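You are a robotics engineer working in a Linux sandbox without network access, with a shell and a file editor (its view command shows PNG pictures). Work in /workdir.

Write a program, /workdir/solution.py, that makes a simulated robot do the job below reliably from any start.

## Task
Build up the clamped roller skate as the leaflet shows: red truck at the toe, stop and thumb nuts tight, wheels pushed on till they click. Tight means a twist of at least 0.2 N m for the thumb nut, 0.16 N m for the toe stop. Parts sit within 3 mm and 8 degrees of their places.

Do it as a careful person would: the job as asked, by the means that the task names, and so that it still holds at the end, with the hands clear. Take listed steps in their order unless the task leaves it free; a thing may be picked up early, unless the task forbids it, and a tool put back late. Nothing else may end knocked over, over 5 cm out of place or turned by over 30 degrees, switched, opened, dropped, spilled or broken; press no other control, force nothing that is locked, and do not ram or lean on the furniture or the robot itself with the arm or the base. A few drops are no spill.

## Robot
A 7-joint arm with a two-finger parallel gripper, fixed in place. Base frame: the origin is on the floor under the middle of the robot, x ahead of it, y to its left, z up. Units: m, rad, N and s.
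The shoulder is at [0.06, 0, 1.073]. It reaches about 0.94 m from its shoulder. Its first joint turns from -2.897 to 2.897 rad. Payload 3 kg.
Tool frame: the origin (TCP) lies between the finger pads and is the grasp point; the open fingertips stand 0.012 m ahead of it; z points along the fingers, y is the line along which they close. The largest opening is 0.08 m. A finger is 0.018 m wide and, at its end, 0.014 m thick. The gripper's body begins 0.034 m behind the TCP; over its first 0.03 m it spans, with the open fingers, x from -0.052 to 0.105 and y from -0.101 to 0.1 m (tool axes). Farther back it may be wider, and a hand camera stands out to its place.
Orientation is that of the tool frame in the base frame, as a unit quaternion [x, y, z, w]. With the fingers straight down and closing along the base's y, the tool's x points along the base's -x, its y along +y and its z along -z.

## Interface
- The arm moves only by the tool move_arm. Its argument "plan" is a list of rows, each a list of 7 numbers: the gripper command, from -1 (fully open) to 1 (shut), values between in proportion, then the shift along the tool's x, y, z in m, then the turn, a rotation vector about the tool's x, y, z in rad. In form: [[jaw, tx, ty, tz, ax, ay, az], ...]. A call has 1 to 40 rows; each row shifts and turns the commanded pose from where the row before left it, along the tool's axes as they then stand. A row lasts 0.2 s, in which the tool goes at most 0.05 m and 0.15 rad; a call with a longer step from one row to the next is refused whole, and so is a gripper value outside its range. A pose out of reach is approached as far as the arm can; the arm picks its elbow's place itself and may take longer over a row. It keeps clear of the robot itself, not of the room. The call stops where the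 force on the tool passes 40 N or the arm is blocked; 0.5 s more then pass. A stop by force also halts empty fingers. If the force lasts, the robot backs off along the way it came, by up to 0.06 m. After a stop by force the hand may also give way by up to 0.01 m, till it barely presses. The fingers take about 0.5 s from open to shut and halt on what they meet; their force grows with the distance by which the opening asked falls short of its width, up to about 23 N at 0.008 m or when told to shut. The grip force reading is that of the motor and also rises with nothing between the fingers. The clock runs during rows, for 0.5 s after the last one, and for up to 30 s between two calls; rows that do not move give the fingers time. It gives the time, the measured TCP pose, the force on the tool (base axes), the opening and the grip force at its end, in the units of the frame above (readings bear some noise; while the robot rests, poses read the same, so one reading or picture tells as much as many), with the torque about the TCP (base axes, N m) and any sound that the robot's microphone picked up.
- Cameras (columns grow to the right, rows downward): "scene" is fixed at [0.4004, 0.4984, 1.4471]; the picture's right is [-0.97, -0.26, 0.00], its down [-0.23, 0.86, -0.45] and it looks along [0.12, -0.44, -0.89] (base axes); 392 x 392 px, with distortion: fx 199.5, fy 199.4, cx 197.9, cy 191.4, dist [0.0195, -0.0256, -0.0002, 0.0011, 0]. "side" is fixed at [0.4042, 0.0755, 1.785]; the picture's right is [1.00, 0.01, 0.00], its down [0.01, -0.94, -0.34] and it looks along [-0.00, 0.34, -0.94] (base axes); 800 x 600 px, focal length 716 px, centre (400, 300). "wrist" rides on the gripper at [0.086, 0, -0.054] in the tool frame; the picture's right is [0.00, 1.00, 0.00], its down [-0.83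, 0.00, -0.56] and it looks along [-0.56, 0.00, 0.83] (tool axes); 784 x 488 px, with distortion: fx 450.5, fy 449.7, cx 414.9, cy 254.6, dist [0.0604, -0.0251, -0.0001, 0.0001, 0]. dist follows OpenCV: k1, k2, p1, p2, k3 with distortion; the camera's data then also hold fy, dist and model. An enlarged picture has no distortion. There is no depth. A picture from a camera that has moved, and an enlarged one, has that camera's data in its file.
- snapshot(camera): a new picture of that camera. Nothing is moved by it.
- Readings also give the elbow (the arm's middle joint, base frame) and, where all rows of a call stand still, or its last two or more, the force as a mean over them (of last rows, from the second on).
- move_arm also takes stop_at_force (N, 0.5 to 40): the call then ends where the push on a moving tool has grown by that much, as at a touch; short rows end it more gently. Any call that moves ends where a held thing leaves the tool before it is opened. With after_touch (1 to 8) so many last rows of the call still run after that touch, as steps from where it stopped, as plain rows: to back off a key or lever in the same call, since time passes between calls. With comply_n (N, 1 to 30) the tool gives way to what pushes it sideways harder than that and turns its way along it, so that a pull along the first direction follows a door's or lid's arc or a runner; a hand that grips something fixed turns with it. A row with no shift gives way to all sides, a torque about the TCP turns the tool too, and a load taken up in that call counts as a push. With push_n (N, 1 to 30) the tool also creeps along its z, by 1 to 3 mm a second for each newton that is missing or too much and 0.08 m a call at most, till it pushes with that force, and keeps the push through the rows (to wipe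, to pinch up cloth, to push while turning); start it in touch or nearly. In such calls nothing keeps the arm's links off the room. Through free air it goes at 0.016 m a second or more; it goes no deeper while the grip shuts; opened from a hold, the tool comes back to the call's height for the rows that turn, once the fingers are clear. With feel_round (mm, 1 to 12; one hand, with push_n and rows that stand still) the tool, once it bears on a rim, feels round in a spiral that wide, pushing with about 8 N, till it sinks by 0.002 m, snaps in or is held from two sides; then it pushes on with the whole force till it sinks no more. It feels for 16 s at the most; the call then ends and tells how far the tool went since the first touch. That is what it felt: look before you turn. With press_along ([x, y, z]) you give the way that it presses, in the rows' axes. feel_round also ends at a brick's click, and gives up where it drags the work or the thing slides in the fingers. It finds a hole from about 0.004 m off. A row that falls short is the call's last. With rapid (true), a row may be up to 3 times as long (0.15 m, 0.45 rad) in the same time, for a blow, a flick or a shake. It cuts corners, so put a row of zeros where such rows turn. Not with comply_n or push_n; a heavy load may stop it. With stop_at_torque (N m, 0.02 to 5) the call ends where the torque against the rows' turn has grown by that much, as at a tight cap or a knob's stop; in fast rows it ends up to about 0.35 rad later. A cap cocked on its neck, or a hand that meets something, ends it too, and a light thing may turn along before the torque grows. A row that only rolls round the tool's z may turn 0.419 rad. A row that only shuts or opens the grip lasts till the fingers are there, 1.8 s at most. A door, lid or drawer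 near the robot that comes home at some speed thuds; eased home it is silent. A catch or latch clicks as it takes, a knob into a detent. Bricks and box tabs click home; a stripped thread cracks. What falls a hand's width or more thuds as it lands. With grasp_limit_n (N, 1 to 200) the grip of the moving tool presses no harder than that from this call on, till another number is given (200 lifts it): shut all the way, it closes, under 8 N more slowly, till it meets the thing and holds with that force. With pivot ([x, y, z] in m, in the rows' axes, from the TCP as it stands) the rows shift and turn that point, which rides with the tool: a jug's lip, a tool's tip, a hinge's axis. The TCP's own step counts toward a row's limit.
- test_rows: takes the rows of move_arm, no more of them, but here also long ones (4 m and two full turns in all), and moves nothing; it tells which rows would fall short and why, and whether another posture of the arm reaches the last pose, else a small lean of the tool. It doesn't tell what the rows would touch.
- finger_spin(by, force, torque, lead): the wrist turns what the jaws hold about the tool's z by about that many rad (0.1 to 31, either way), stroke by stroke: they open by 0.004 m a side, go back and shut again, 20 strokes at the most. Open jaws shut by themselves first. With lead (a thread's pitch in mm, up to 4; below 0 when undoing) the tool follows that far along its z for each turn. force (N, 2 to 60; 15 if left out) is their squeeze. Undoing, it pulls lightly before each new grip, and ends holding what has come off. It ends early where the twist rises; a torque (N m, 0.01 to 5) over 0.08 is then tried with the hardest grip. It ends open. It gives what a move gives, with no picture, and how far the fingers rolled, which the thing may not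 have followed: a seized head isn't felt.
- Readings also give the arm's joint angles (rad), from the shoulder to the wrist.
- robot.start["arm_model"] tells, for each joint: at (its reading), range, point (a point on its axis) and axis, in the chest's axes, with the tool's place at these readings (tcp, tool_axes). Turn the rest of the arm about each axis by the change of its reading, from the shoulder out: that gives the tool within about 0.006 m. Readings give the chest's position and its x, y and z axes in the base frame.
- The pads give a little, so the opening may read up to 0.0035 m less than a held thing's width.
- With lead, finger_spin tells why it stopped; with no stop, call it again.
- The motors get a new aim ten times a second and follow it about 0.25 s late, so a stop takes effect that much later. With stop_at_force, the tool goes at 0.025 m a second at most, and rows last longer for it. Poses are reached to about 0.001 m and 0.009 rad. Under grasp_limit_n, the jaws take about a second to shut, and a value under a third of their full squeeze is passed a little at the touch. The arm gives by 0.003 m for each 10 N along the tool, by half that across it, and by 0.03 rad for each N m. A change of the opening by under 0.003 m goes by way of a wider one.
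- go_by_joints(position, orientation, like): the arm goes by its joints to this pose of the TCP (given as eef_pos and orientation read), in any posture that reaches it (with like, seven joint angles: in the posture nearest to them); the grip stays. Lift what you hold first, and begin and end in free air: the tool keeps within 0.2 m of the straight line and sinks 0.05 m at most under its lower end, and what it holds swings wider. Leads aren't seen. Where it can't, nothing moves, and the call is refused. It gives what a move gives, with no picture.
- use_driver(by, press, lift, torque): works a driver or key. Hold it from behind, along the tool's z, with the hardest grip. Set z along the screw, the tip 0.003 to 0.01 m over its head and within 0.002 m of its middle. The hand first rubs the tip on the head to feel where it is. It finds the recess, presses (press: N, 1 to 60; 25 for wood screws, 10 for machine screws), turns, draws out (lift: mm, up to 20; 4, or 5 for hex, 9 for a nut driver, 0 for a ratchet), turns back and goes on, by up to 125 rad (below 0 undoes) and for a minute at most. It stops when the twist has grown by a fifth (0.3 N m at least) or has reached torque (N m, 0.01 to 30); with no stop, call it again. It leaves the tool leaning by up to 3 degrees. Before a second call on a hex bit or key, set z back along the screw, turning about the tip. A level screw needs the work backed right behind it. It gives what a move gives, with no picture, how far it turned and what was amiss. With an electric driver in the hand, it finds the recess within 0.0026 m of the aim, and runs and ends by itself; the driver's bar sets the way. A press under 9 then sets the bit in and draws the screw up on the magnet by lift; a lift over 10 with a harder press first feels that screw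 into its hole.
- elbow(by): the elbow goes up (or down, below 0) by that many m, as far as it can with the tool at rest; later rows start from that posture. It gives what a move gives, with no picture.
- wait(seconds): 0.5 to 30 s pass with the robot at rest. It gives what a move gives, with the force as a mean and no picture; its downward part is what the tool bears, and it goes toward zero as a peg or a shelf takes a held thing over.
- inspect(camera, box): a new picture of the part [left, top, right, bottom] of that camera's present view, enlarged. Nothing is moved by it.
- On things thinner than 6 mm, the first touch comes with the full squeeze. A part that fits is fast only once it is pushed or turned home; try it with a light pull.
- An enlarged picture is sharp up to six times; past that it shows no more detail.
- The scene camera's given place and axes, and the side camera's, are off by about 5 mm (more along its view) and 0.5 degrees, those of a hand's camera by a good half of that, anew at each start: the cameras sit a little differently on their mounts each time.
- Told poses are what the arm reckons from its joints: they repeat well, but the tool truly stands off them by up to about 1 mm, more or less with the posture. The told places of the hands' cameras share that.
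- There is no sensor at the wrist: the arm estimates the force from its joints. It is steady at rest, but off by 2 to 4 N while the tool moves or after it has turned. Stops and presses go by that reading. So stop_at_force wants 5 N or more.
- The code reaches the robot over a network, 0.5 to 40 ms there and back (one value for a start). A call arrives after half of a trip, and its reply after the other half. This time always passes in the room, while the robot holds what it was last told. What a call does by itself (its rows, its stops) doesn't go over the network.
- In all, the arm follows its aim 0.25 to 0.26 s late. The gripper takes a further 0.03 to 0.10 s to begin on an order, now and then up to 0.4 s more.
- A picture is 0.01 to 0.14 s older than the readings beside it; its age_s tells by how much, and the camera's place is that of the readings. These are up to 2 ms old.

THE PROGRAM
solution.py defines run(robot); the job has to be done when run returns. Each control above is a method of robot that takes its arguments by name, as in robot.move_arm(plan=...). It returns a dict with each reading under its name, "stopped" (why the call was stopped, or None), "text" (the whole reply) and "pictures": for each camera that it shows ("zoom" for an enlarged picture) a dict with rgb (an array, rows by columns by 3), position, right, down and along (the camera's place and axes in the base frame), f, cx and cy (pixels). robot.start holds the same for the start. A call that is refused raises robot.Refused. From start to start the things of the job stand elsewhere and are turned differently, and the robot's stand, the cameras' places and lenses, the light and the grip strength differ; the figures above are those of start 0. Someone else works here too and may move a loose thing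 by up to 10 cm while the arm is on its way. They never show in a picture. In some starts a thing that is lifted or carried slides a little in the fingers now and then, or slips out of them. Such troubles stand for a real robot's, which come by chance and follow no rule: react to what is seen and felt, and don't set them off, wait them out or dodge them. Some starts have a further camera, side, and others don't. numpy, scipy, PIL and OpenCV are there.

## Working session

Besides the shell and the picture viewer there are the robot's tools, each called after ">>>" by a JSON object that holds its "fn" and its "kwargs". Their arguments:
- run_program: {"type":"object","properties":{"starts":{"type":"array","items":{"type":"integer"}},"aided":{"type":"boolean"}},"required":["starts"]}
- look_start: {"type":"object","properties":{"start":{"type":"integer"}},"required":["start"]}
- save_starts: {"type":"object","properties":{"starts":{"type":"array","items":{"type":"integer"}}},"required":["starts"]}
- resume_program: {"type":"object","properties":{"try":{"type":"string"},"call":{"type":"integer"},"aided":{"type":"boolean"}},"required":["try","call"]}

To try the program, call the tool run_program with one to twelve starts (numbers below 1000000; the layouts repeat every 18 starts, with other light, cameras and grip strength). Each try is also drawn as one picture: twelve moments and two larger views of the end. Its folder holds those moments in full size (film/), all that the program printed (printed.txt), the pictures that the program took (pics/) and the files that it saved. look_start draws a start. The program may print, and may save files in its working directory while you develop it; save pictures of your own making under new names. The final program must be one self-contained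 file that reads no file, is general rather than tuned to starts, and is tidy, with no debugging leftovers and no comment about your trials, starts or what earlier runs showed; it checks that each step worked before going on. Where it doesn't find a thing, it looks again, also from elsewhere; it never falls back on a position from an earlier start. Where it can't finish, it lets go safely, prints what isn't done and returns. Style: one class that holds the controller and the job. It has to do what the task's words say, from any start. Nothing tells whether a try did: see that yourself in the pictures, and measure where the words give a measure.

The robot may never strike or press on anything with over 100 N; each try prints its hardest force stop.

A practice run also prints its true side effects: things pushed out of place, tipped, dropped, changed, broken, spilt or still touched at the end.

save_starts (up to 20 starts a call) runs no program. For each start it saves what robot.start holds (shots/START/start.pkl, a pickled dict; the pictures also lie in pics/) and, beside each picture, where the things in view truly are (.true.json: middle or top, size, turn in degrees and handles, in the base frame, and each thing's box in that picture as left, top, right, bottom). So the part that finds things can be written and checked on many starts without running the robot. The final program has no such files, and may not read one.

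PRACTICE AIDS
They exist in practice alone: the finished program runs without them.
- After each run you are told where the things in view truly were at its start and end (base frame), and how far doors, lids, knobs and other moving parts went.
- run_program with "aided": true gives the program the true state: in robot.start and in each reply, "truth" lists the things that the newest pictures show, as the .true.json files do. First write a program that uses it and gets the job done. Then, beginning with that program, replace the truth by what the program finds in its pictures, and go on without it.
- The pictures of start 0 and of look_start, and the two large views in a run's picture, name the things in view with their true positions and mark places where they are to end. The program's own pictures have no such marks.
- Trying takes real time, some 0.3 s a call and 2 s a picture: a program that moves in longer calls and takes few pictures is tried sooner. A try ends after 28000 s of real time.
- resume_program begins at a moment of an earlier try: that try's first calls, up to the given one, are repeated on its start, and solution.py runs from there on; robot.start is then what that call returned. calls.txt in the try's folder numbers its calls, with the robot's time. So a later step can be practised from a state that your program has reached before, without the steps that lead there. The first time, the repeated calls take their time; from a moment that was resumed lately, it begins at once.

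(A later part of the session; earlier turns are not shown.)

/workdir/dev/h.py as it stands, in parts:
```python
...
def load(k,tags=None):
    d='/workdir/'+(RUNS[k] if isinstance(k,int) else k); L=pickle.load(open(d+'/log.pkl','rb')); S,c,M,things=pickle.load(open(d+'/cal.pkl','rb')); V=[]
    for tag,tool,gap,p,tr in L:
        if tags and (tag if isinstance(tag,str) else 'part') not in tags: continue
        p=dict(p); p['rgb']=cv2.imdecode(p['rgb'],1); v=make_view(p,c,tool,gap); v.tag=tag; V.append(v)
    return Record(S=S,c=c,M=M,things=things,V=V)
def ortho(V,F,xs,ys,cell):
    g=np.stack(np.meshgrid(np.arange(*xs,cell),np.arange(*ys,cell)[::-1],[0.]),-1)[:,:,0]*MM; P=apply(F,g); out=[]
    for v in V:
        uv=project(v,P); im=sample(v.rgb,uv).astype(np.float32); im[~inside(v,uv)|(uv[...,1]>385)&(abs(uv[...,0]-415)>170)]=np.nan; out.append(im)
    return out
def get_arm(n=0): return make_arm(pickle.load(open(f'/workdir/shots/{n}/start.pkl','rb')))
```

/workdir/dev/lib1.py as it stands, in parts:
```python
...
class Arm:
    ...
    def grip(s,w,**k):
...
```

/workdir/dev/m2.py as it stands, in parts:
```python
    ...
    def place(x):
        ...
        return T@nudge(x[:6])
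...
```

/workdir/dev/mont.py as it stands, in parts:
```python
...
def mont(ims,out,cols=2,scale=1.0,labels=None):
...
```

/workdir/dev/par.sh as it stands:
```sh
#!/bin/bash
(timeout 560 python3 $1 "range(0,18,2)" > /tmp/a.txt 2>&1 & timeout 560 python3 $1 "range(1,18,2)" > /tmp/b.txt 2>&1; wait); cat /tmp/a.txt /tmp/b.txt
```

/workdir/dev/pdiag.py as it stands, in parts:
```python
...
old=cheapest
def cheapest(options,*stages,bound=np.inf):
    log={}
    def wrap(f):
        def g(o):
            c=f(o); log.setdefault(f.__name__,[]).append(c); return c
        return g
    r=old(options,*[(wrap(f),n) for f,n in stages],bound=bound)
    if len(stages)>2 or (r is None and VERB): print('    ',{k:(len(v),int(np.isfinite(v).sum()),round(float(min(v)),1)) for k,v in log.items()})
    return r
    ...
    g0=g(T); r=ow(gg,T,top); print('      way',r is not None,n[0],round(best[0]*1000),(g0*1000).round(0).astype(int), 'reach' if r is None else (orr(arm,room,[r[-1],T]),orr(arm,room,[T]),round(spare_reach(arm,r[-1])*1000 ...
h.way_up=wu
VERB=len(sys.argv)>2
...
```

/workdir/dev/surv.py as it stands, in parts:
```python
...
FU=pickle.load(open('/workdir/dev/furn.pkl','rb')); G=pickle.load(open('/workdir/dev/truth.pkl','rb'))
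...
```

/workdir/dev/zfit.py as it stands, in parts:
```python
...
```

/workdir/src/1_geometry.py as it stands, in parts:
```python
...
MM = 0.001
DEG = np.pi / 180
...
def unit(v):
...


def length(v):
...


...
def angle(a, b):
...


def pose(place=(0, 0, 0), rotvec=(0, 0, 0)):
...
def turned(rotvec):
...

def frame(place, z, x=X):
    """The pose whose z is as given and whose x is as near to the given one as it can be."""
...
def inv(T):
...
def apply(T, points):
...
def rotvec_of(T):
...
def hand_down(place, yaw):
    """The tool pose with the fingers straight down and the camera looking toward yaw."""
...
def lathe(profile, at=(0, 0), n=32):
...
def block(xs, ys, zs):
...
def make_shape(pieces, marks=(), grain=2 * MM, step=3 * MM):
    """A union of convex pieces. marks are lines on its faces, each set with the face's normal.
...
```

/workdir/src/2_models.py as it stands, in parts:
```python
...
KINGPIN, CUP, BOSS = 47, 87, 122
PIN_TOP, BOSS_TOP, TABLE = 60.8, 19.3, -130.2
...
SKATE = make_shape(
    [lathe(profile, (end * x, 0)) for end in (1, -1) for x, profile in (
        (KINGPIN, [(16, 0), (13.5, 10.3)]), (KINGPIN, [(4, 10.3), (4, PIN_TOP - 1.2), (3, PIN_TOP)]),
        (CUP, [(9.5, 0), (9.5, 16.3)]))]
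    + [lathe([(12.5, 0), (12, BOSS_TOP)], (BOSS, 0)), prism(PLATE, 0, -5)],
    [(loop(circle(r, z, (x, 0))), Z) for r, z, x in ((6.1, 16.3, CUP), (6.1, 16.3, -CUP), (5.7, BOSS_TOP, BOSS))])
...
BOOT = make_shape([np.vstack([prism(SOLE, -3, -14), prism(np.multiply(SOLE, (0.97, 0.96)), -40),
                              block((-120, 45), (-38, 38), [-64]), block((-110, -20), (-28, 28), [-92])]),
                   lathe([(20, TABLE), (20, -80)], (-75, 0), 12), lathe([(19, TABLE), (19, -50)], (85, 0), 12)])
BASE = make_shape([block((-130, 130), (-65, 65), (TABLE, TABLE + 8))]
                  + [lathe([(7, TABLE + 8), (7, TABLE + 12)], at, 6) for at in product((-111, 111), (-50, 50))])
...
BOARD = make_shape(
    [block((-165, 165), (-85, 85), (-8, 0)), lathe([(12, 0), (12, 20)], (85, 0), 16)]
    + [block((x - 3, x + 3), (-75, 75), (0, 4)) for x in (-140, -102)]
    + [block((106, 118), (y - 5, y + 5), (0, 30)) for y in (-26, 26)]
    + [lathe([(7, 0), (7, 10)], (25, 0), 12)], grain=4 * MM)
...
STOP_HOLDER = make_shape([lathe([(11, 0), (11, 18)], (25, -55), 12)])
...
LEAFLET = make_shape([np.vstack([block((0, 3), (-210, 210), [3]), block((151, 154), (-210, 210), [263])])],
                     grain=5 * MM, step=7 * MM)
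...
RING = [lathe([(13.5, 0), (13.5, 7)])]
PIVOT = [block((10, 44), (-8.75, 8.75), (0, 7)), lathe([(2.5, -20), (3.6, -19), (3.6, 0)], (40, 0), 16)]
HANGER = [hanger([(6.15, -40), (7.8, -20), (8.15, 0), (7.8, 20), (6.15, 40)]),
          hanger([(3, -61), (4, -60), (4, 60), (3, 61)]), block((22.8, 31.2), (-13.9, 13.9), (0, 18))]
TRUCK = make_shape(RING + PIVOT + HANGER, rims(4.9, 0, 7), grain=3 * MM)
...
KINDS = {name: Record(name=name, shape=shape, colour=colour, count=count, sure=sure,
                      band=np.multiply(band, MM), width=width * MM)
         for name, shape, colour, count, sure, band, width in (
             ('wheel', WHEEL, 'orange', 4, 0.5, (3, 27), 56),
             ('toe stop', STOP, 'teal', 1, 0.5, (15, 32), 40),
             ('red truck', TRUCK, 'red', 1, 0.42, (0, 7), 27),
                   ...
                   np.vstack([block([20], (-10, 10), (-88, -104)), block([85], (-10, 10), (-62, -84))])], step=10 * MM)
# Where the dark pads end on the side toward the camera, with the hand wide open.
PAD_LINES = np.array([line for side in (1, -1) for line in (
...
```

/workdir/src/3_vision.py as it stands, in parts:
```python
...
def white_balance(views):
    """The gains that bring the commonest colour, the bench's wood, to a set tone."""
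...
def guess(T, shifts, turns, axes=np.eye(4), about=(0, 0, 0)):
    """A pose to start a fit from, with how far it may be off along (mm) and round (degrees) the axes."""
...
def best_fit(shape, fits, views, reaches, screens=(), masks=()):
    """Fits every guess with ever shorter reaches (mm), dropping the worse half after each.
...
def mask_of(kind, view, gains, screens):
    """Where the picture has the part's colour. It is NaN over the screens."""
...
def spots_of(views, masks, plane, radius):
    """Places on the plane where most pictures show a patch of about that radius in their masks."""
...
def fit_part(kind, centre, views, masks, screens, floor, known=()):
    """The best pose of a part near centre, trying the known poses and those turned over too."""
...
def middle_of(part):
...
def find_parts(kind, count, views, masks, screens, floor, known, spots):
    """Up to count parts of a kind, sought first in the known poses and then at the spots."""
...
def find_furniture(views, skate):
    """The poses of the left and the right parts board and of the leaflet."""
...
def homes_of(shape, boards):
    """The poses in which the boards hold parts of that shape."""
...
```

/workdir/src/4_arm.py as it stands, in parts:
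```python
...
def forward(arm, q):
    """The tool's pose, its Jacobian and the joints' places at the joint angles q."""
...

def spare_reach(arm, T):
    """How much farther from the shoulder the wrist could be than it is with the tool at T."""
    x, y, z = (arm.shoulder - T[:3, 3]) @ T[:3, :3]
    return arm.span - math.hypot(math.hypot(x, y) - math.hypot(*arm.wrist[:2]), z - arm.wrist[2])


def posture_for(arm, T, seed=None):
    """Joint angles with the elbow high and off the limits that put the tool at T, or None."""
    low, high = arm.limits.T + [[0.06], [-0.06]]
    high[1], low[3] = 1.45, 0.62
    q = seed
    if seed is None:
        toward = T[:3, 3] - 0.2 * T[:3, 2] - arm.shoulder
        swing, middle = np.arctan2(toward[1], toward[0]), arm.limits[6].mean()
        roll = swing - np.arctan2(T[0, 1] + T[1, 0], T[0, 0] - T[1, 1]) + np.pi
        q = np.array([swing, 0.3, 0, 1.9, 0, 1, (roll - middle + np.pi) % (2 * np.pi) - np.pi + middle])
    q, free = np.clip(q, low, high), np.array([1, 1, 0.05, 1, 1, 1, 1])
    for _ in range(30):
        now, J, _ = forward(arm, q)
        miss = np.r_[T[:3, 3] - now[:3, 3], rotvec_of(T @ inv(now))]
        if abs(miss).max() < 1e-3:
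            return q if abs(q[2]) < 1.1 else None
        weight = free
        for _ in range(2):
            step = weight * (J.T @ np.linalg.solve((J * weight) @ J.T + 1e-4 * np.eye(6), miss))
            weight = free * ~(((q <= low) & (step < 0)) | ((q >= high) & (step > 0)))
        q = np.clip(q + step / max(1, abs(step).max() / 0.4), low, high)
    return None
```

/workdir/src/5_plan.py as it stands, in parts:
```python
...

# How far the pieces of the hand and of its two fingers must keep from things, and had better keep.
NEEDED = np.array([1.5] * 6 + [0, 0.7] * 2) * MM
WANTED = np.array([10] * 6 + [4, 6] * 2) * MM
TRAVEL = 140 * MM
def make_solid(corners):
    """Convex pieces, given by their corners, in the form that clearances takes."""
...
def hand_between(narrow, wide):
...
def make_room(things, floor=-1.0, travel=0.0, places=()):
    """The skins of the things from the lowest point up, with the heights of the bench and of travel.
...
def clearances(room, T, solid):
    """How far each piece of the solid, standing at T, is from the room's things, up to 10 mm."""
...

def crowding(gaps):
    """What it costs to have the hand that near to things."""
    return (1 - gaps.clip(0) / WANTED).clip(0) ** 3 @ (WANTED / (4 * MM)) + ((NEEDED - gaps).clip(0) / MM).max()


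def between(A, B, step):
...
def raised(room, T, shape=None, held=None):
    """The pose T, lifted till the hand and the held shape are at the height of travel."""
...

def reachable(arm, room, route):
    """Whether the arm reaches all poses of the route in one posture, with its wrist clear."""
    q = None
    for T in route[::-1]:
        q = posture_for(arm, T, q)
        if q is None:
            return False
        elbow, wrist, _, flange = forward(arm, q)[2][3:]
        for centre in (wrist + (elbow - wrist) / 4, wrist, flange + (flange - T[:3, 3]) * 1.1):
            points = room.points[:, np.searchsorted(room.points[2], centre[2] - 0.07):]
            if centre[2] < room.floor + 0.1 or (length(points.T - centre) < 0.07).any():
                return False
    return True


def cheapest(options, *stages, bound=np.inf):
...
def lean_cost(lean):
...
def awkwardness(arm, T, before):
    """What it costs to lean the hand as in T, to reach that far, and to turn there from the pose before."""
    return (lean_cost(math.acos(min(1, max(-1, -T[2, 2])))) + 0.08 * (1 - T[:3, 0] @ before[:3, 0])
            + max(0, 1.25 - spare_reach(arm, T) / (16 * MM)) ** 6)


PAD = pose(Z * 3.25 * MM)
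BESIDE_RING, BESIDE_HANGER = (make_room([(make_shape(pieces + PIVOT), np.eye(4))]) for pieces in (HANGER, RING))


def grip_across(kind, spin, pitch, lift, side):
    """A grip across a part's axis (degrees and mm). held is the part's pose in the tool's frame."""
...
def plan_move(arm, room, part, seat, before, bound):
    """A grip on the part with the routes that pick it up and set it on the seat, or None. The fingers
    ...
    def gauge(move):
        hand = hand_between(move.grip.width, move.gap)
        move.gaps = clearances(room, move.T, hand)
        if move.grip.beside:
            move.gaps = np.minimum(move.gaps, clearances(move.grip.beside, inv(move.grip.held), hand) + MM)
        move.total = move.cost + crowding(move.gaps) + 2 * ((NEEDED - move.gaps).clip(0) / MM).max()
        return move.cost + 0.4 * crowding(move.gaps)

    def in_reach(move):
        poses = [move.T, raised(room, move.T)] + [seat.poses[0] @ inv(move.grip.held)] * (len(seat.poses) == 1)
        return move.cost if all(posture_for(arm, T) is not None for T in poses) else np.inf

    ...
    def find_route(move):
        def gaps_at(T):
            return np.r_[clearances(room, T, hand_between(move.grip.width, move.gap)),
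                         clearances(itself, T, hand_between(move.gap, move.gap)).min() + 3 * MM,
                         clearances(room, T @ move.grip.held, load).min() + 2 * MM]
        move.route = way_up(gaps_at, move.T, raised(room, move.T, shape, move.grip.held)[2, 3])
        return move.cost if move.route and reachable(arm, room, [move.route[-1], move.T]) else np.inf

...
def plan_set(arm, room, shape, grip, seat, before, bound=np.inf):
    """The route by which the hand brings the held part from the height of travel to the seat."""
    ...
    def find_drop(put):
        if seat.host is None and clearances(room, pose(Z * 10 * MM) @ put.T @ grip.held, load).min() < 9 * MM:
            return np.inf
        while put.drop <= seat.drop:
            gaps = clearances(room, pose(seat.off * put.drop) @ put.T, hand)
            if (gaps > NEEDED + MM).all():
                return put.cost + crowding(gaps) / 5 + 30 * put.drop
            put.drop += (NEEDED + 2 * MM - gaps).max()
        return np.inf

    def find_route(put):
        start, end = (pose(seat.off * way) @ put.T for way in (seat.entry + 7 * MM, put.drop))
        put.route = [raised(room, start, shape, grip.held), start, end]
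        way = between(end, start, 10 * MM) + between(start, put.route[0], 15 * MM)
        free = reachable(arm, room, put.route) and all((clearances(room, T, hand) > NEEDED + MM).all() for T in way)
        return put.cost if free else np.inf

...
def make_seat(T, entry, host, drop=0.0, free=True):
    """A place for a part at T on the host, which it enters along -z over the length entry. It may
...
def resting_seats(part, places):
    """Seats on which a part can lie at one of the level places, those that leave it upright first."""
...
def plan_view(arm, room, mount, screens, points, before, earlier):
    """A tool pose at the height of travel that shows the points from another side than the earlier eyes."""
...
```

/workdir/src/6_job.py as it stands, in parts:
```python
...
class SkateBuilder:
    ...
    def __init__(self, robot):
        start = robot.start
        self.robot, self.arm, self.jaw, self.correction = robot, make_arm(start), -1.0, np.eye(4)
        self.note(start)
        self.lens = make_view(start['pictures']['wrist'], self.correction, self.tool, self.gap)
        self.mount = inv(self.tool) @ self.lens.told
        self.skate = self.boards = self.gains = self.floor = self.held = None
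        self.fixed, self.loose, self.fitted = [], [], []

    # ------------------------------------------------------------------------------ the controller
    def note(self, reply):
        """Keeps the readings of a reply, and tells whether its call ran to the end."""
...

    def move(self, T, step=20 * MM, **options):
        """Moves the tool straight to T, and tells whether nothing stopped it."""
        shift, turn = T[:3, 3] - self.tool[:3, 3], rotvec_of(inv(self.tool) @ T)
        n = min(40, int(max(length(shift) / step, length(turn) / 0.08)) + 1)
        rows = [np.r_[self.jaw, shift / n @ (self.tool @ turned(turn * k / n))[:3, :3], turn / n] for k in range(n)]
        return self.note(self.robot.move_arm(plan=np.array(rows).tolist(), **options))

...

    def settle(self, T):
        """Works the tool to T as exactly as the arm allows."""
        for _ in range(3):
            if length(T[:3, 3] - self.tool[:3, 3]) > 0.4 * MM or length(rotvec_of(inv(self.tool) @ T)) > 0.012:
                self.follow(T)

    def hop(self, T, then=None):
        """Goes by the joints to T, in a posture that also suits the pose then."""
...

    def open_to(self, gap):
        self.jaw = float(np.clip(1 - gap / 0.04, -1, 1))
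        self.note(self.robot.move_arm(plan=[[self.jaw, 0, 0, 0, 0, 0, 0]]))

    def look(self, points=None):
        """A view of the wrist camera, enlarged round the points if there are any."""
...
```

```bash
cd /workdir; python3 - <<'E'
s=open('src/2_models.py').read()
s=s.replace("# Where the dark pads","""# The wrist, round its centre, with z along the tool's and x away from the last joint.
WRIST = [lathe([(56, -50), (56, 60), (50, 128)], n=10)[:, [0, 2, 1]], lathe([(49, 50), (49, -84)], (-88, 0), 10)]
# Where the dark pads""")
open('src/2_models.py','w').write(s)
s=open('src/4_arm.py').read()
a=s.index("def spare_reach"); b=s.index("def posture_for")
s=s[:a]+'''def wrist_pose(arm, T):
    """About where the wrist is when the tool is at T and the elbow is high."""
    x, y, _ = (arm.shoulder + 0.3 * Z - T[:3, 3]) @ T[:3, :3]
    return T @ pose(Z * arm.wrist[2], Z * math.atan2(y, x)) @ pose(X * math.hypot(*arm.wrist[:2]))


def stretch_cost(arm, T):
    """What it costs to reach out as far as T."""
    return max(0, 1.25 - (arm.span - length(wrist_pose(arm, T)[:3, 3] - arm.shoulder)) / (16 * MM)) ** 6


'''+s[b:]
open('src/4_arm.py','w').write(s)
s=open('src/5_plan.py').read()
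s=s.replace('''# How far the pieces of the hand and of its two fingers must keep from things, and had better keep.
NEEDED = np.array([1.5] * 6 + [0, 0.7] * 2) * MM
WANTED = np.array([10] * 6 + [4, 6] * 2) * MM''','''# How far the pieces of the wrist, the hand and its two fingers must keep from things, and had better keep.
NEEDED = np.array([1.5] * 8 + [0, 0.7] * 2) * MM
WANTED = np.array([10] * 8 + [4, 6] * 2) * MM''')
s=s.replace('''def crowding(gaps):''','''def arm_gaps(arm, room, T, hand, wrist=make_solid(WRIST)):
    """The clearances of the wrist and of the hand with the tool at T."""
    return np.r_[clearances(room, wrist_pose(arm, T), wrist), clearances(room, T, hand)]


def crowding(gaps):''')
a=s.index("def reachable("); b=s.index("def cheapest(")
s=s[:a]+'''def reachable(arm, room, route):
    """Whether the arm reaches all poses of the route in one posture, with its forearm clear."""
    q = None
    for T in route[::-1]:
        q = posture_for(arm, T, q)
        if q is None:
            return False
        elbow, wrist = forward(arm, q)[2][3:5]
        centre = wrist + (elbow - wrist) / 4
        if (length(room.points[:, np.searchsorted(room.points[2], centre[2] - 0.07):].T - centre) < 0.07).any():
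            return False
    return True


'''+s[b:]
s=s.replace('''    return (lean_cost(math.acos(min(1, max(-1, -T[2, 2])))) + 0.08 * (1 - T[:3, 0] @ before[:3, 0])
            + max(0, 1.25 - spare_reach(arm, T) / (16 * MM)) ** 6)''','''    return lean_cost(math.acos(min(1, max(-1, -T[2, 2])))) + 0.08 * (1 - T[:3, 0] @ before[:3, 0]) + stretch_cost(arm, T)''')
s=s.replace('''        move.gaps = clearances(room, move.T, hand)
        if move.grip.beside:
            move.gaps = np.minimum(move.gaps, clearances(move.grip.beside, inv(move.grip.held), hand) + MM)
        move.total = move.cost + crowding(move.gaps) + 2 * ((NEEDED - move.gaps).clip(0) / MM).max()''','''        move.gaps, move.top = arm_gaps(arm, room, move.T, hand), raised(room, move.T, shape, move.grip.held)
        if move.grip.beside:
            move.gaps[2:] = np.minimum(move.gaps[2:], clearances(move.grip.beside, inv(move.grip.held), hand) + MM)
        move.cost += stretch_cost(arm, move.top)
        move.total = move.cost + crowding(move.gaps) + 2 * ((NEEDED - move.gaps).clip(0) / MM).max()''')
s=s.replace("[move.T, raised(room, move.T)]","[move.T, move.top]")
s=s.replace("np.r_[clearances(room, T, hand_between(move.grip.width, move.gap)),","np.r_[arm_gaps(arm, room, T, hand_between(move.grip.width, move.gap)),")
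s=s.replace("raised(room, move.T, shape, move.grip.held)[2, 3])","move.top[2, 3])")
s=s.replace("gaps = clearances(room, pose(seat.off * put.drop) @ put.T, hand)","gaps = arm_gaps(arm, room, pose(seat.off * put.drop) @ put.T, hand)")
s=s.replace("all((clearances(room, T, hand) > NEEDED + MM).all() for T in way)","all((arm_gaps(arm, room, T, hand) > NEEDED + MM).all() for T in way)")
open('src/5_plan.py','w').write(s)
s=open('dev/pdiag.py').read()
s=s.replace("h.way_up=wu","")
open('dev/pdiag.py','w').write(s)
E
cat > dev/ptest.py <<'E'
from surv import *
arm=get_arm()
def scene(k):
    D=load(k,['none']); S=D.S; L,R,F=FU[k]
    fixed=[(BOOT,S),(SKATE,S),(BASE,S),(BOARD,L),(BOARD,R),(STOP_HOLDER,R),(LEAFLET,F)]
    parts=[Record(kind=KINDS[n],T=T) for n,T in pickle.load(open(f'/workdir/dev/surv{k}.pkl','rb'))]
    return D,S,fixed,parts
def desc(pl): return f'c{pl.cost:.1f}({pl.put.cost:.1f}) lean {angle(pl.T[:3,2],-Z)/DEG:.0f}/{angle(pl.put.T[:3,2],-Z)/DEG:.0f} {pl.values.round().astype(int).tolist()} gap{pl.gaps[:2].min()*1000:.1f}/{pl.gaps[2:8].min()*1000:.1f}/{pl.gaps[8:].min()*1000:.1f} n{len(pl.route)} drop{pl.put.drop*1000:.0f}'
for k in eval(sys.argv[1]):
    D,S,fixed,parts=scene(k); floor=S[2,3]+TABLE*MM; done=[]
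    pins=[S@pose(X*e*KINGPIN*MM,Z*np.pi*(e<0)) for e in (1,-1)]
    steps=[('toe stop',make_seat(S@pose(np.array([BOSS,0,BOSS_TOP-3])*MM),3*MM,1))]
    for n,h,drop in (('washer',10.3,35),('blue cushion',14.3,30),('truck',26.3,0),('yellow cushion',33.3,12),('washer',45.3,5),('thumb nut',57.8,0)):
        for i,p in enumerate(pins): steps.append((('red truck','silver truck')[i] if n=='truck' else n,make_seat(p@pose(Z*h*MM),(PIN_TOP-h)*MM,1,drop=drop*MM,free=n!='truck')))
    for p in pins:
        for s in (1,-1): steps.append(('wheel',make_seat(p@frame(np.array([27,40*s,44.3])*MM,Y*s),21*MM,1)))
    out=f'{k}:'; t0=time.time(); H=hand_down(S[:3,3],np.arctan2(S[1,0],S[0,0])); places=[apply(B,np.array([-42,y,0])*MM) for B in FU[k][:2] for y in (-40,0,40)]
    for n,seat in steps:
        res=[]
        for part in [p for p in parts if p.kind.name==n]:
            if n in ('washer','blue cushion') and part.T[2,2]<0: part.T=part.T@pose(Z*part.kind.band.sum(),Y*np.pi)
            others=[(p.kind.shape,p.T) for p in parts if p is not part]
            room=make_room(fixed+done+others,floor,S[2,3]+TRAVEL,[middle_of(part),seat.poses[0][:3,3]]); t=time.time()
            res.append((part,plan_move(arm,room,part,seat,H,14),time.time()-t))
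            if res[-1][1]: break
        part,pl,t=res[-1]; parts=[p for p in parts if p is not part]
        ps=(apply(inv(S),middle_of(part))*1000).round().astype(int).tolist()
        if not pl or pl.cost>4 or t>4 or len(sys.argv)>2: out+=f'\n   {n} at {ps} tilt {angle(part.T[:3,2],Z)/DEG:.0f} {desc(pl) if pl else "NONE"} {t:.1f}s'
        if not pl or pl.cost>4:
            for tag,dn in (('now',done),('early',[])):
                room=make_room(fixed+dn+others,floor,S[2,3]+TRAVEL,[middle_of(part),*places]); t=time.time()
                pk=next(filter(None,(plan_move(arm,room,part,s,H,pl.cost-1 if pl else 14) for s in resting_seats(part,places))),None)
                if pk or not pl: out+=f'\n        park {tag} {desc(pk) if pk else "NONE"} {time.time()-t:.1f}s'
        done.append((part.kind.shape,seat.poses[0]@pose(-Z*.008*(n in('thumb nut','toe stop')))))
    print(out,f'[{time.time()-t0:.0f}s]',flush=True)
E
bash dev/par.sh dev/ptest.py
```

```text
0: [8s]
2:
   blue cushion at [74, 62, -116] tilt 3 c6.4(0.6) lean 32/31 [178, 31, 6, 6, 6, -7] gap10.0/1.9/2.3 n6 drop0 1.7s [11s]
4:
   yellow cushion at [3, 62, -115] tilt 2 c7.7(0.7) lean 30/29 [295, 29, 7, 5, 7, -16] gap10.0/2.3/0.8 n18 drop4 2.7s [15s]
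6:
   silver truck at [86, 244, -100] tilt 1 NONE 2.7s
        park now c-0.7(0.2) lean 10/16 [-90, 2, 6, 0, -10, 7, 0] gap10.0/10.0/2.5 n3 drop0 0.2s
        park early c-0.7(0.2) lean 10/16 [-90, 2, 6, 0, -10, 7, 0] gap10.0/10.0/2.5 n3 drop0 0.2s [11s]
8: [7s]
10: [6s]
12:
   silver truck at [80, 209, -100] tilt 1 NONE 2.6s
        park now c0.6(0.2) lean 8/17 [90, 0, 5, 14, 8, 7, 0] gap10.0/10.0/1.2 n3 drop0 0.2s
        park early c0.6(0.2) lean 8/17 [90, 0, 5, 14, 8, 7, 0] gap10.0/10.0/1.2 n3 drop0 0.2s [10s]
14:
   blue cushion at [158, -37, -124] tilt 1 c4.8(0.2) lean 16/15 [166, -15, 7, -1, 7, -7] gap5.1/2.1/2.8 n18 drop0 1.7s [10s]
16:
   silver truck at [100, 205, -100] tilt 1 NONE 3.0s
        park now c-0.6(0.2) lean 8/19 [-90, 4, 6, 0, -7, 7, 0] gap10.0/10.0/3.5 n3 drop0 0.2s
        park early c-0.6(0.2) lean 8/19 [-90, 4, 6, 0, -7, 7, 0] gap10.0/10.0/3.5 n3 drop0 0.2s
   yellow cushion at [166, -28, -124] tilt 0 NONE 0.5s
        park now NONE 0.9s
        park early NONE 0.8s [12s]
1:
   yellow cushion at [-117, 71, -119] tilt 33 c4.7(0.4) lean 17/18 [85, 18, 9, 1, 6, 5] gap10.0/3.7/1.1 n14 drop3 1.1s [11s]
3:
   blue cushion at [-12, -58, -116] tilt 7 c6.9(0.5) lean 34/30 [175, 30, 9, 5, 6, 0] gap10.0/1.4/1.4 n6 drop0 1.8s
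   silver truck at [106, 88, -113] tilt 30 c5.4(1.8) lean 34/60 [90, 22, 6, 20, 57, 8, 0] gap10.0/3.5/0.5 n13 drop0 8.1s
        park now c0.8(0.1) lean 5/10 [90, 0, 5, -18, 35, 7, 0] gap10.0/7.5/1.5 n13 drop0 0.3s
        park early c0.7(0.1) lean 5/10 [90, 0, 5, -18, 35, 7, 0] gap10.0/10.0/1.5 n9 drop0 0.3s [21s]
5: [8s]
7:
   red truck at [99, -214, -100] tilt 0 NONE 2.5s
        park now c-0.7(0.2) lean 7/19 [-90, 2, 6, 0, -6, 7, 0] gap10.0/10.0/3.5 n3 drop0 0.2s
        park early c-0.7(0.2) lean 7/19 [-90, 2, 6, 0, -6, 7, 0] gap10.0/10.0/3.5 n3 drop0 0.3s [10s]
9: [7s]
11:
   toe stop at [54, -344, -114] tilt 175 NONE 2.5s
        park now c2.9(2.0) lean 25/60 [137, -150, -5, 0, 8, 0] gap10.0/8.0/3.1 n3 drop0 1.0s
        park early c2.9(2.0) lean 25/60 [137, -150, -5, 0, 8, 0] gap10.0/8.0/3.1 n3 drop0 1.0s [11s]
13: [7s]
15:
   yellow cushion at [182, -18, -124] tilt 1 c5.9(0.0) lean 5/6 [217, -6, 9, -3, 7, -4] gap2.3/3.3/4.2 n5 drop0 1.1s
   yellow cushion at [167, -65, -124] tilt 0 NONE 9.9s
        park now NONE 13.0s
        park early c2.7(0.0) lean 1/1 [10, 1, 8, 0, 7, 0] gap3.4/4.6/3.5 n7 drop0 0.7s [43s]
17:
   yellow cushion at [-74, 57, -115] tilt 1 c5.5(1.6) lean 50/50 [234, -50, 13, -1, 7, 0] gap10.0/3.2/1.9 n10 drop8 3.2s [15s]
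```

```bash
cd /workdir; python3 - <<'E'
s=open('src/5_plan.py').read()
s=s.replace("""BESIDE_RING, BESIDE_HANGER = (make_room([(make_shape(pieces + PIVOT), np.eye(4))]) for pieces in (HANGER, RING))""","""BESIDE_RING, BESIDE_HANGER = (make_room([(make_shape(pieces + PIVOT), np.eye(4))])
                              for pieces in (HANGER, RING + [lathe([(7, 0), (7, 35)], n=12)]))""")
open('src/5_plan.py','w').write(s)
E
cat > dev/p16.py <<'E'
from pdiag import *
k=16; D,S,fixed,parts=scene(k); floor=S[2,3]+TABLE*MM
part=min([p for p in parts if p.kind.name.startswith('yel')],key=lambda p:length(apply(inv(S),middle_of(p))[:2]*1000-(166,-28)))
room=make_room(fixed+[(p.kind.shape,p.T) for p in parts if p is not part],floor,S[2,3]+TRAVEL,[middle_of(part)])
print('robot dir',unit(apply(inv(S),arm.shoulder)-apply(inv(S),middle_of(part))),length(arm.shoulder-middle_of(part)))
dice=np.random.default_rng(int(sys.argv[1])); R=[]
def ev(v,maxroll):
    spin,pitch,lift,side,slide,roll=v
    g=grip_across(part.kind,spin,pitch,lift,side); T=part.T@inv(g.held)@pose(Y*slide*MM,X*roll*DEG)
    gap=min(.08,g.width+2*(4+abs(slide))*MM); gaps=arm_gaps(arm,room,T,hand_between(g.width,gap))
    return -(gaps-NEEDED).min()*1000+max(0,g.cost-2)+max(0,abs(slide)-24)+max(0,abs(roll)-maxroll)+.1*stretch_cost(arm,T),gaps,T
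for maxroll in (0,10):
  R=[]
  for trial in range(30):
    v=np.array([dice.uniform(0,360),dice.uniform(-50,50),6,0,dice.uniform(-24,24),0]); c,g,T=ev(v,maxroll)
    for i in range(400):
        w=v+dice.normal(0,1,6)*[15,10,2,2,8,3*(maxroll>0)]*(dice.random(6)<.5)*.993**i; cc,gg,TT=ev(w,maxroll)
        if cc<c: v,c,g,T=w,cc,gg,TT
    R.append((c,v,g,T))
  for c,v,g,T in sorted(R,key=lambda r:r[0])[:5]: print(maxroll,round(c,1),v.round(),(g*1000).round(0),'x',(inv(S)@T)[:3,0].round(2),'z',(inv(S)@T)[:3,2].round(2),round(stretch_cost(arm,T),1))
E
python3 dev/p16.py 0
```

```text
robot dir [-0.882  0.295  0.368] 0.8909847207715889
0 11.9 [-30. -46.   3. -10.  24.   0.] [ 10.  10.  -9.   3.  10.   8.  -3.  -2.  -8. -10.  -6.   7.] x [-0.08 -0.69  0.72] z [-0.08 -0.71 -0.7 ] 10.0
0 12.0 [-33. -61.   9.  -4.  24.   0.] [  4.  10. -10.  -9.  10.   9.  -7.  -1.  -6. -10.   1.   9.] x [-0.03 -0.49  0.87] z [-0.05 -0.87 -0.49] 9.5
0 12.1 [326. -63.  10.  -5.  24.   0.] [  0.  10. -10. -10.  10.   5.  -8.  -2.  -6. -10.   2.  10.] x [-0.02 -0.46  0.89] z [-0.03 -0.89 -0.46] 4.9
0 12.2 [330. -51.   5.  -7.  24.   0.] [ 10.  10.  -9.  -1.  10.  10.  -4.  -3.  -8. -10.  -3.   8.] x [-0.07 -0.63  0.78] z [-0.08 -0.77 -0.63] 16.6
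0 13.4 [154.  36.   3.  10. -24.   0.] [ 10.  10. -10.  -4.   8.   2.  -9.  10.  -5.  10.  -8. -10.] x [ 0.15  0.8  -0.59] z [-0.1  -0.58 -0.81] 20.0
10 9.9 [162.  31.   4.  10. -22.  -6.] [10. 10. -7. -7.  6. -2. -1. 10. -3. 10. -9. -8.] x [ 0.27  0.81 -0.51] z [-0.06 -0.52 -0.85] 8.5
10 10.5 [-11. -31.  10.  -0.  22.  10.] [ 9. 10. -9. 10.  1. -8. -2. -9. -8. -9.  4. 10.] x [-0.36 -0.78  0.51] z [-0.05 -0.53 -0.85] 3.3
10 11.7 [344. -36.   9.  -0.  24.   7.] [ 10.  10.  -9.  10.   4.  -5.  -3.  -9.  -8. -10.   2.  10.] x [-0.29 -0.76  0.58] z [-0.09 -0.58 -0.81] 9.5
10 11.8 [167.  36.   4.  -1. -22. -10.] [ 10.  10.  -9. -10.   3.  -2. -10.  10.  -2.  10. -11. -10.] x [ 0.32  0.75 -0.58] z [-0.06 -0.59 -0.8 ] 6.1
10 13.6 [168.  36.   4.  -6. -24. -10.] [ 10.  10. -11. -11.   1.  -4. -12.   8.  -3.  10. -12. -10.] x [ 0.33  0.74 -0.59] z [-0.07 -0.6  -0.8 ] 5.8
```

```bash
cd /workdir; cat > dev/t16.py <<'E'
from zfit import *
ims=[]
for k in (1,5):
    D=load(k,['part'])
    W=[v for v in D.V if v.tag[0]=='skate wheel']
    print(len(W),W[0].rgb.shape)
    ims+=[cv2.resize(v.rgb,(260,int(260*v.rgb.shape[0]/v.rgb.shape[1])),interpolation=cv2.INTER_AREA) for v in W[:4]]
mont(ims,'pics/a.png',4)
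E
python3 dev/t16.py; grep -n "spin" runs/00[4-9]*/printed.txt | head -5 | cut -c1-700; tail -5 runs/009_start0/calls.txt | cut -c1-300
```

```text
2 (488, 784, 3)
2 (488, 784, 3)
12 13.2 s snapshot
13 16.0 s go_by_joints
14 16.0 s snapshot
15 18.3 s go_by_joints
16 18.4 s snapshot
```

View /workdir/pics/a.png

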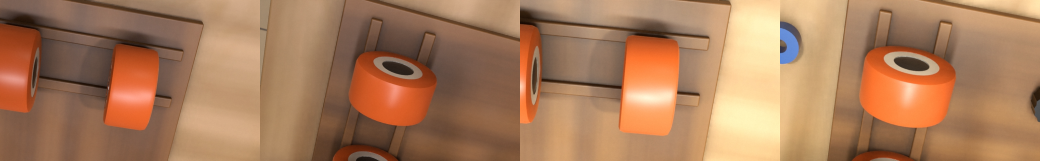

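```bash
cd /workdir; cat > dev/t17.py <<'E'
from surv import *
ims=[]
for k in range(18):
    D=load(k,['none']); P=[(n,(apply(inv(D.S)@T,KINDS[n].shape.centre)*1000).round()) for n,T in pickle.load(open(f'/workdir/dev/surv{k}.pkl','rb'))]
    print(k,[(n[:4],int(p[0]),int(p[1])) for n,p in P if abs(p[1])>320])
for k in (1,4,15,13):
    D=load(k,['survey']); o=ortho(D.V,D.S@pose(Z*TABLE*MM),(-230,430),(-700,700),2.6)
    im=np.nan_to_num(np.nanmedian(np.array(o),0)).astype(np.uint8).copy()
    for y in (-500,-400,400,500): im[int((700-y)/2.6),::3]=(0,255,0)
    for x in (0,200): im[::3,int((x+230)/2.6)]=(0,255,0)
    ims.append(im)
mont(ims,'pics/a.png',4)
E
python3 dev/t17.py 2>/dev/null
```

```text
0 [('thum', -93, 342)]
1 [('blue', -58, -329), ('thum', -18, 329)]
2 [('yell', -12, -357)]
3 [('blue', 1, 337)]
4 [('toe ', -21, -333), ('thum', -96, -324)]
5 [('toe ', 15, -328)]
6 [('toe ', 79, -326), ('blue', -38, -374), ('thum', 71, -386)]
7 [('toe ', 86, -327)]
8 [('thum', 21, -365)]
9 [('toe ', 71, -335), ('blue', -68, 332), ('thum', -23, -360)]
10 [('toe ', 39, -365)]
11 [('toe ', 54, -344), ('thum', -50, -373)]
12 [('toe ', 31, -324), ('blue', -59, -363)]
13 [('yell', -47, 344)]
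14 [('toe ', 39, -325), ('yell', 167, -322), ('thum', -128, -359)]
15 [('toe ', 25, -323), ('blue', -52, 344), ('thum', -62, -340)]
16 [('yell', -156, 386), ('thum', -102, -321), ('thum', 132, 331)]
17 [('thum', -140, 329)]
```

View /workdir/pics/a.png

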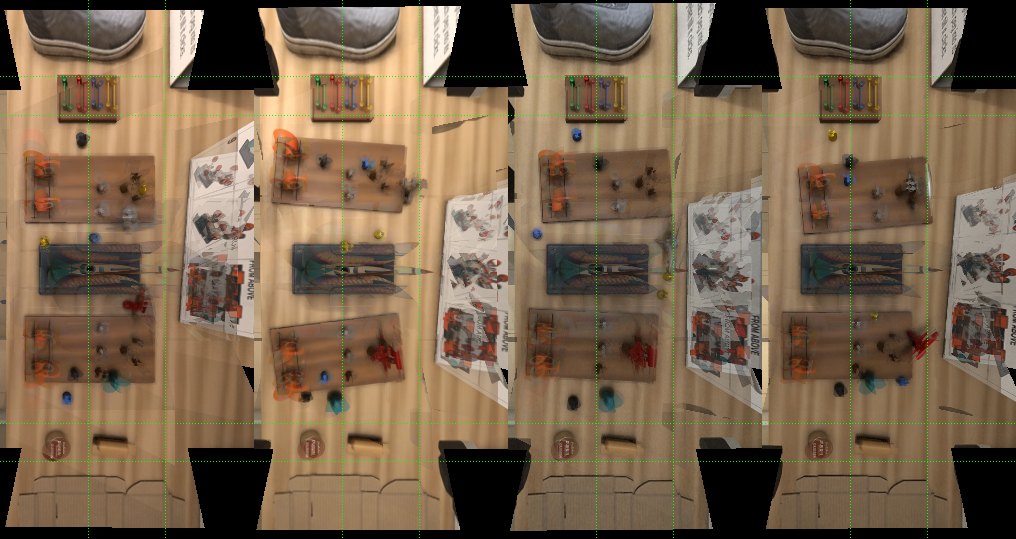

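```bash
cd /workdir; python3 - <<'E'
s=open('src/6_job.py').read()
a=s.index("    def move(self"); b=s.index("    def settle(")
s=s[:a]+'''    def move(self, *route, step=20 * MM, **options):
        """Moves the tool in straight legs through the poses, and tells whether nothing stopped it."""
        rows = []
        for A, B in zip([self.tool, *route], route):
            shift, turn = B[:3, 3] - A[:3, 3], rotvec_of(inv(A) @ B)
            n = int(max(length(shift) / step, length(turn) / 0.08)) + 1
            rows += [np.r_[self.jaw, shift / n @ (A @ turned(turn * k / n))[:3, :3], turn / n].tolist() for k in range(n)]
        return all(self.note(self.robot.move_arm(plan=rows[k:k + 40], **options)) for k in range(0, len(rows), 40))

    def follow(self, *route, **options):
        if not self.move(*route, **options):
            raise RuntimeError(self.reply['stopped'])

'''+s[b:]
s=s.replace('''        self.skate = self.boards = self.gains = self.floor = self.held = None
        self.fixed, self.loose, self.fitted = [], [], []
''','''        self.skate = self.floor = self.boards = self.gains = self.held = None
        self.tall, self.flat, self.loose, self.fitted, self.failed_grips, self.way_back = [], [], [], [], [], []
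''')
s=s.replace('''    def open_to(self, gap):
        self.jaw = float(np.clip(1 - gap / 0.04, -1, 1))
        self.note(self.robot.move_arm(plan=[[self.jaw, 0, 0, 0, 0, 0, 0]]))
''','''    def travel(self, T, then=None):
        if not self.hop(T, then):
            raise RuntimeError('the arm cannot get there')

    def open_to(self, gap, **options):
        self.jaw = float(np.clip(1 - gap / 0.04, -1, 1))
        self.note(self.robot.move_arm(plan=[[self.jaw, 0, 0, 0, 0, 0, 0]], **options))
''')
s+='''
    def screens(self, but=None):
        """What may hide a part from the camera."""
        return self.tall + [(part.kind.shape, part.T) for part in self.fitted + self.loose if part is not but]

    def room(self, but=None, places=()):
        return make_room(self.flat + self.screens(but), self.floor, self.skate[2, 3] + TRAVEL, places)

    def masks(self, kind, views, screens):
        screens = screens + [(BASE, self.skate)] * (kind.colour in ('black', 'metal'))
        return [mask_of(kind, view, self.gains, screens) for view in views]

    def survey(self):
        """Looks over the whole bench and finds the parts that are not fitted yet."""
        views = [self.look() for x, y, z, yaw in OUTLOOKS if self.hop(self.skate @ hand_down((x, y, z), yaw * DEG))]
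        if not self.boards:
            self.gains, (*self.boards, leaflet) = white_balance(views), (fit.T for fit in find_furniture(views, self.skate))
            self.tall = [(BOOT, self.skate), (SKATE, self.skate), (LEAFLET, leaflet)]
            self.flat = [(BASE, self.skate), (STOP_HOLDER, self.boards[1])] + [(BOARD, board) for board in self.boards]
        before, self.loose = self.loose, []
        for kind in KINDS.values():
            count, size = kind.count - len(of_kind(self.fitted, kind)), min(kind.shape.radius, 32 * MM)
            if count:
                masks = self.masks(kind, views, self.screens())
                known = [part.T for part in of_kind(before, kind)] or homes_of(kind.shape, self.boards)
                spots = spots_of(views, masks, self.skate @ pose(Z * (TABLE * MM + 0.8 * size)), size)
                self.loose += find_parts(kind, count, views, masks, self.screens(), self.floor, known, spots[:count + 4])

    def views_of(self, part, but=None):
        """Two enlarged views of a part from different sides."""
        shape, views = part.kind.shape, []
        points, screens = apply(part.T, shape.skin[::len(shape.skin) // 20]), self.screens(part)
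        room = Record(travel=self.skate[2, 3] + TRAVEL)
        for _ in range(2):
            plan = plan_view(self.arm, room, self.mount, screens, points, self.tool, [view.T[:3, 3] for view in views])
            if plan is None:
                raise RuntimeError(f'no view of the {part.kind.name} was found')
            self.travel(plan.T)
            views.append(self.look(middle_of(part) + CUBE * (shape.radius + 4 * MM)))
        return views

    def locate(self, part):
        """Measures a loose part closely."""
        part.views, screens = self.views_of(part), self.screens(part)
        masks = self.masks(part.kind, part.views, screens)
        fit = fit_part(part.kind, middle_of(part), part.views, masks, screens, self.floor, [part.T])
        if fit.score < 0.28 or fit.colour < 0.4:
            raise RuntimeError(f'the {part.kind.name} is no longer where it was')
        part.T = right_way_round(part.kind, fit.T, part.views)

    # ------------------------------------------------------------------------------- moving a part

    def plan(self, part, seats, bound=14):
        """The first move that takes the part to one of the seats at less than that cost, or None."""
        room = self.room(part, [middle_of(part)] + [seat.poses[k][:3, 3] for seat in seats[:1] for k in (0, -1)])
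        moves = (plan_move(self.arm, room, part, seat, self.tool, self.failed_grips, bound) for seat in seats)
        return next(filter(None, moves), None)

    def plan_parking(self, part, bound=14):
        places = [apply(board, place) for board in self.boards for place in block([-42], (-40, 0, 40), [0])]
        return self.plan(part, resting_seats(part, [place for place in places if length(place - middle_of(part)) > 0.03]), bound)

    def pick(self, move):
        """Grips the part and lifts it to the height of travel."""
        part, route = move.part, move.route
        shape = part.kind.shape
        way = [T for A, B in zip(route, route[1:]) for T in between(A, B, 4 * MM)]
        near = next(T for T in way if T[2, 3] > move.T[2, 3] + shape.radius + 25 * MM)
        low, high = [T for T in route if T[2, 3] < near[2, 3]], [T for T in route if T[2, 3] > near[2, 3]]
        self.travel(route[-1], move.T)
        self.open_to(move.gap)
        self.way_back = high
        self.follow(*high[::-1], near, step=15 * MM)
        view, screens = self.look(middle_of(part) + CUBE * (shape.radius + 4 * MM)), self.screens(part)
        fit = best_fit(shape, [guess(part.T, (2, 2, 0.7), 2, about=shape.centre)], [view], [3, 2, 1.5, 1, 1], screens)
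        shift = pose(apply(fit.T, shape.centre) - middle_of(part))
        self.log('pregrasp', view, shape, fit, shift)
        if fit.score < 0.25 or length(shift[:3, 3]) > 5 * MM:
            raise RuntimeError(f'the {part.kind.name} is no longer where it was')
        low = [shift @ T for T in low]
        self.way_back = [*low[1:], near, *high]
        self.failed_grips.append(move.T)
        self.follow(*low[::-1], step=4 * MM, stop_at_force=14)
        self.settle(low[0])
        self.open_to(0, grasp_limit_n=200)
        if not -4 * MM < self.gap - move.grip.width < 2 * MM:
            raise RuntimeError(f'the grip missed the {part.kind.name}')
        self.held = move
        self.loose = [other for other in self.loose if other is not part]
        self.follow(*low[1:], near, step=6 * MM)
        self.follow(*high)
        self.failed_grips.pop()
        self.way_back = []

    def measure_grip(self, move):
        """Measures the part in the fingers and the thing that it goes on. Gives how far that thing is off."""
        shape, host, T = move.part.kind.shape, move.seat.host, self.tool @ move.grip.held
        view = self.look(np.vstack([apply(T, shape.corners), move.seat.poses[0][:3, 3] + CUBE * 22 * MM]))
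        fits = [guess(self.tool @ pose(slide) @ move.grip.held, (3, 0.4, 2), (2, 8, 2), self.tool, apply(inv(move.grip.held), PAD[:3, 3]))
                for slide in block((0, -4, 4), [0], (0, 4))]
        fit = best_fit(shape, fits, [view], [3, 2.5, 2, 1.5, 1, 1, 0.7])
        self.log('inhand', view, shape, fit, inv(T) @ fit.T)
        if fit.score > 0.25:
            move.grip.held = inv(self.tool) @ fit.T
        if host is None:
            return np.eye(4)
        screens = [(shape, fit.T)] + self.screens(host)[2:]
        fit = best_fit(host.kind.shape, [guess(host.T, (1, 1, 0.4), 0.2)], [view], [2, 1.5, 1, 0.7], screens)
        self.log('host', view, host.kind.shape, fit, inv(host.T) @ fit.T)
        return fit.T @ inv(host.T) if fit.score > 0.25 else np.eye(4)

    def put(self, move):
        """Brings the held part to its seat, without letting go."""
        seat, shape = move.seat, move.part.kind.shape
        self.travel(move.put.route[0], move.put.T)
        for attempt in range(4):
            self.way_back = [move.put.route[1], move.put.route[0]]
            self.follow(pose(Z * 8 * MM) @ move.put.route[1], step=15 * MM)
            goal = move.put.T @ move.grip.held
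            T = self.measure_grip(move) @ goal @ inv(move.grip.held)
            if length(T[:3, 3] - move.put.T[:3, 3]) > 2.5 * MM or angle(T[:3, 2], move.put.T[:3, 2]) > 4 * DEG:
                put = plan_set(self.arm, self.room(), shape, move.grip, seat, self.tool)
                if put is None:
                    raise RuntimeError(f'the {move.part.kind.name} has slid in the fingers')
                T = T @ move.grip.held @ inv(goal) @ put.T
                if angle(put.T[:3, 0], self.tool[:3, 0]) > 25 * DEG:
                    self.follow(move.put.route[0])
                    self.travel(put.route[0], put.T)
                move.put = put
            else:
                move.put.drop += 0
            if self.enter(T, seat, move.put.drop, attempt):
                return
            self.move(pose(seat.off * (seat.entry + 7 * MM)) @ T, step=5 * MM)
        raise RuntimeError(f'the {move.part.kind.name} does not go on')

    def enter(self, T, seat, drop, feel):
        """Guides the held part over the mouth of its seat and on toward T. Tells whether it went on."""
        def at(way):
            return pose(seat.off * way) @ T

        def way_left():
            return (self.tool[:3, 3] - T[:3, 3]) @ seat.off

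        self.follow(at(seat.entry + 7 * MM), step=10 * MM)
        self.settle(at(seat.entry + 2.5 * MM))
        self.way_back.insert(0, at(seat.entry + 7 * MM))
        mouth = max(drop, seat.entry - 6 * MM)
        if not self.move(at(mouth), step=1.2 * MM, stop_at_force=10) and way_left() > mouth + 1.5 * MM:
            self.log('blocked', way_left())
            if not feel:
                return False
            self.note(self.robot.move_arm(plan=[[self.jaw, 0, 0, 0, 0, 0, 0]] * 5, push_n=8, feel_round=4,
                                          press_along=(-seat.off @ self.tool[:3, :3]).tolist()))
            self.log('felt', way_left(), self.reply['text'])
            if way_left() > mouth + 1.5 * MM:
                return False
        if way_left() > drop + MM:
            self.move(pose(seat.off * (drop + 0.3 * MM - way_left())) @ self.tool, step=3 * MM, stop_at_force=12)
        self.log('entered', way_left(), drop)
        return True

    def release(self):
        """Opens the fingers a little, and draws the hand back to the height of travel."""
        self.open_to(self.gap + 10 * MM)
        self.held = None
        self.retreat()

    def retreat(self):
        if self.way_back:
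            self.move(self.way_back[0], step=8 * MM)
            self.move(*self.way_back[1:])
        self.way_back = []

    def park(self, move):
        """Lays the held part down at a free place."""
        self.put(move)
        move.part.T = self.tool @ move.grip.held
        self.release()
        self.loose.append(move.part)

    # ------------------------------------------------------------------------------------- the steps

    def steps(self):
        """The leaflet's steps. Each has a part's kind, its place on a host, and what makes it fast."""
        skate, ends = Record(kind=Record(shape=SKATE), T=self.skate), ('toe', 'heel')
        steps = [Record(name='toe stop', kind=KINDS['toe stop'], host=skate, T=pose(np.array([BOSS, 0, BOSS_TOP - 12]) * MM),
                        entry=12 * MM, drop=0, fasten=self.screw_down, torque=0.25)]
        for name, height, drop in STACK:
            for end, turn in zip(ends, (0, np.pi)):
                kind = KINDS[name if name != 'truck' else 'red truck' if end == 'toe' else 'silver truck']
                steps.append(Record(name=f'{kind.name} at the {end}', kind=kind, host=skate, entry=(PIN_TOP - height) * MM,
                                    T=turned(Z * turn) @ pose(np.array([KINGPIN, 0, height]) * MM), drop=drop * MM,
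                                    fasten=self.screw_down if name == 'thumb nut' else None, torque=0.3))
        for truck, side in product([step for step in steps if step.kind.shape is TRUCK], (1, -1)):
            steps.append(Record(name=f'wheel of the {truck.kind.name}', kind=KINDS['wheel'], host=truck, entry=21 * MM, drop=0,
                                T=frame(np.array([27, 40 * side, 18]) * MM, Y * side), fasten=self.push_home))
        return steps
'''
open('src/6_job.py','w').write(s)
E
```

```text
(no output)
```

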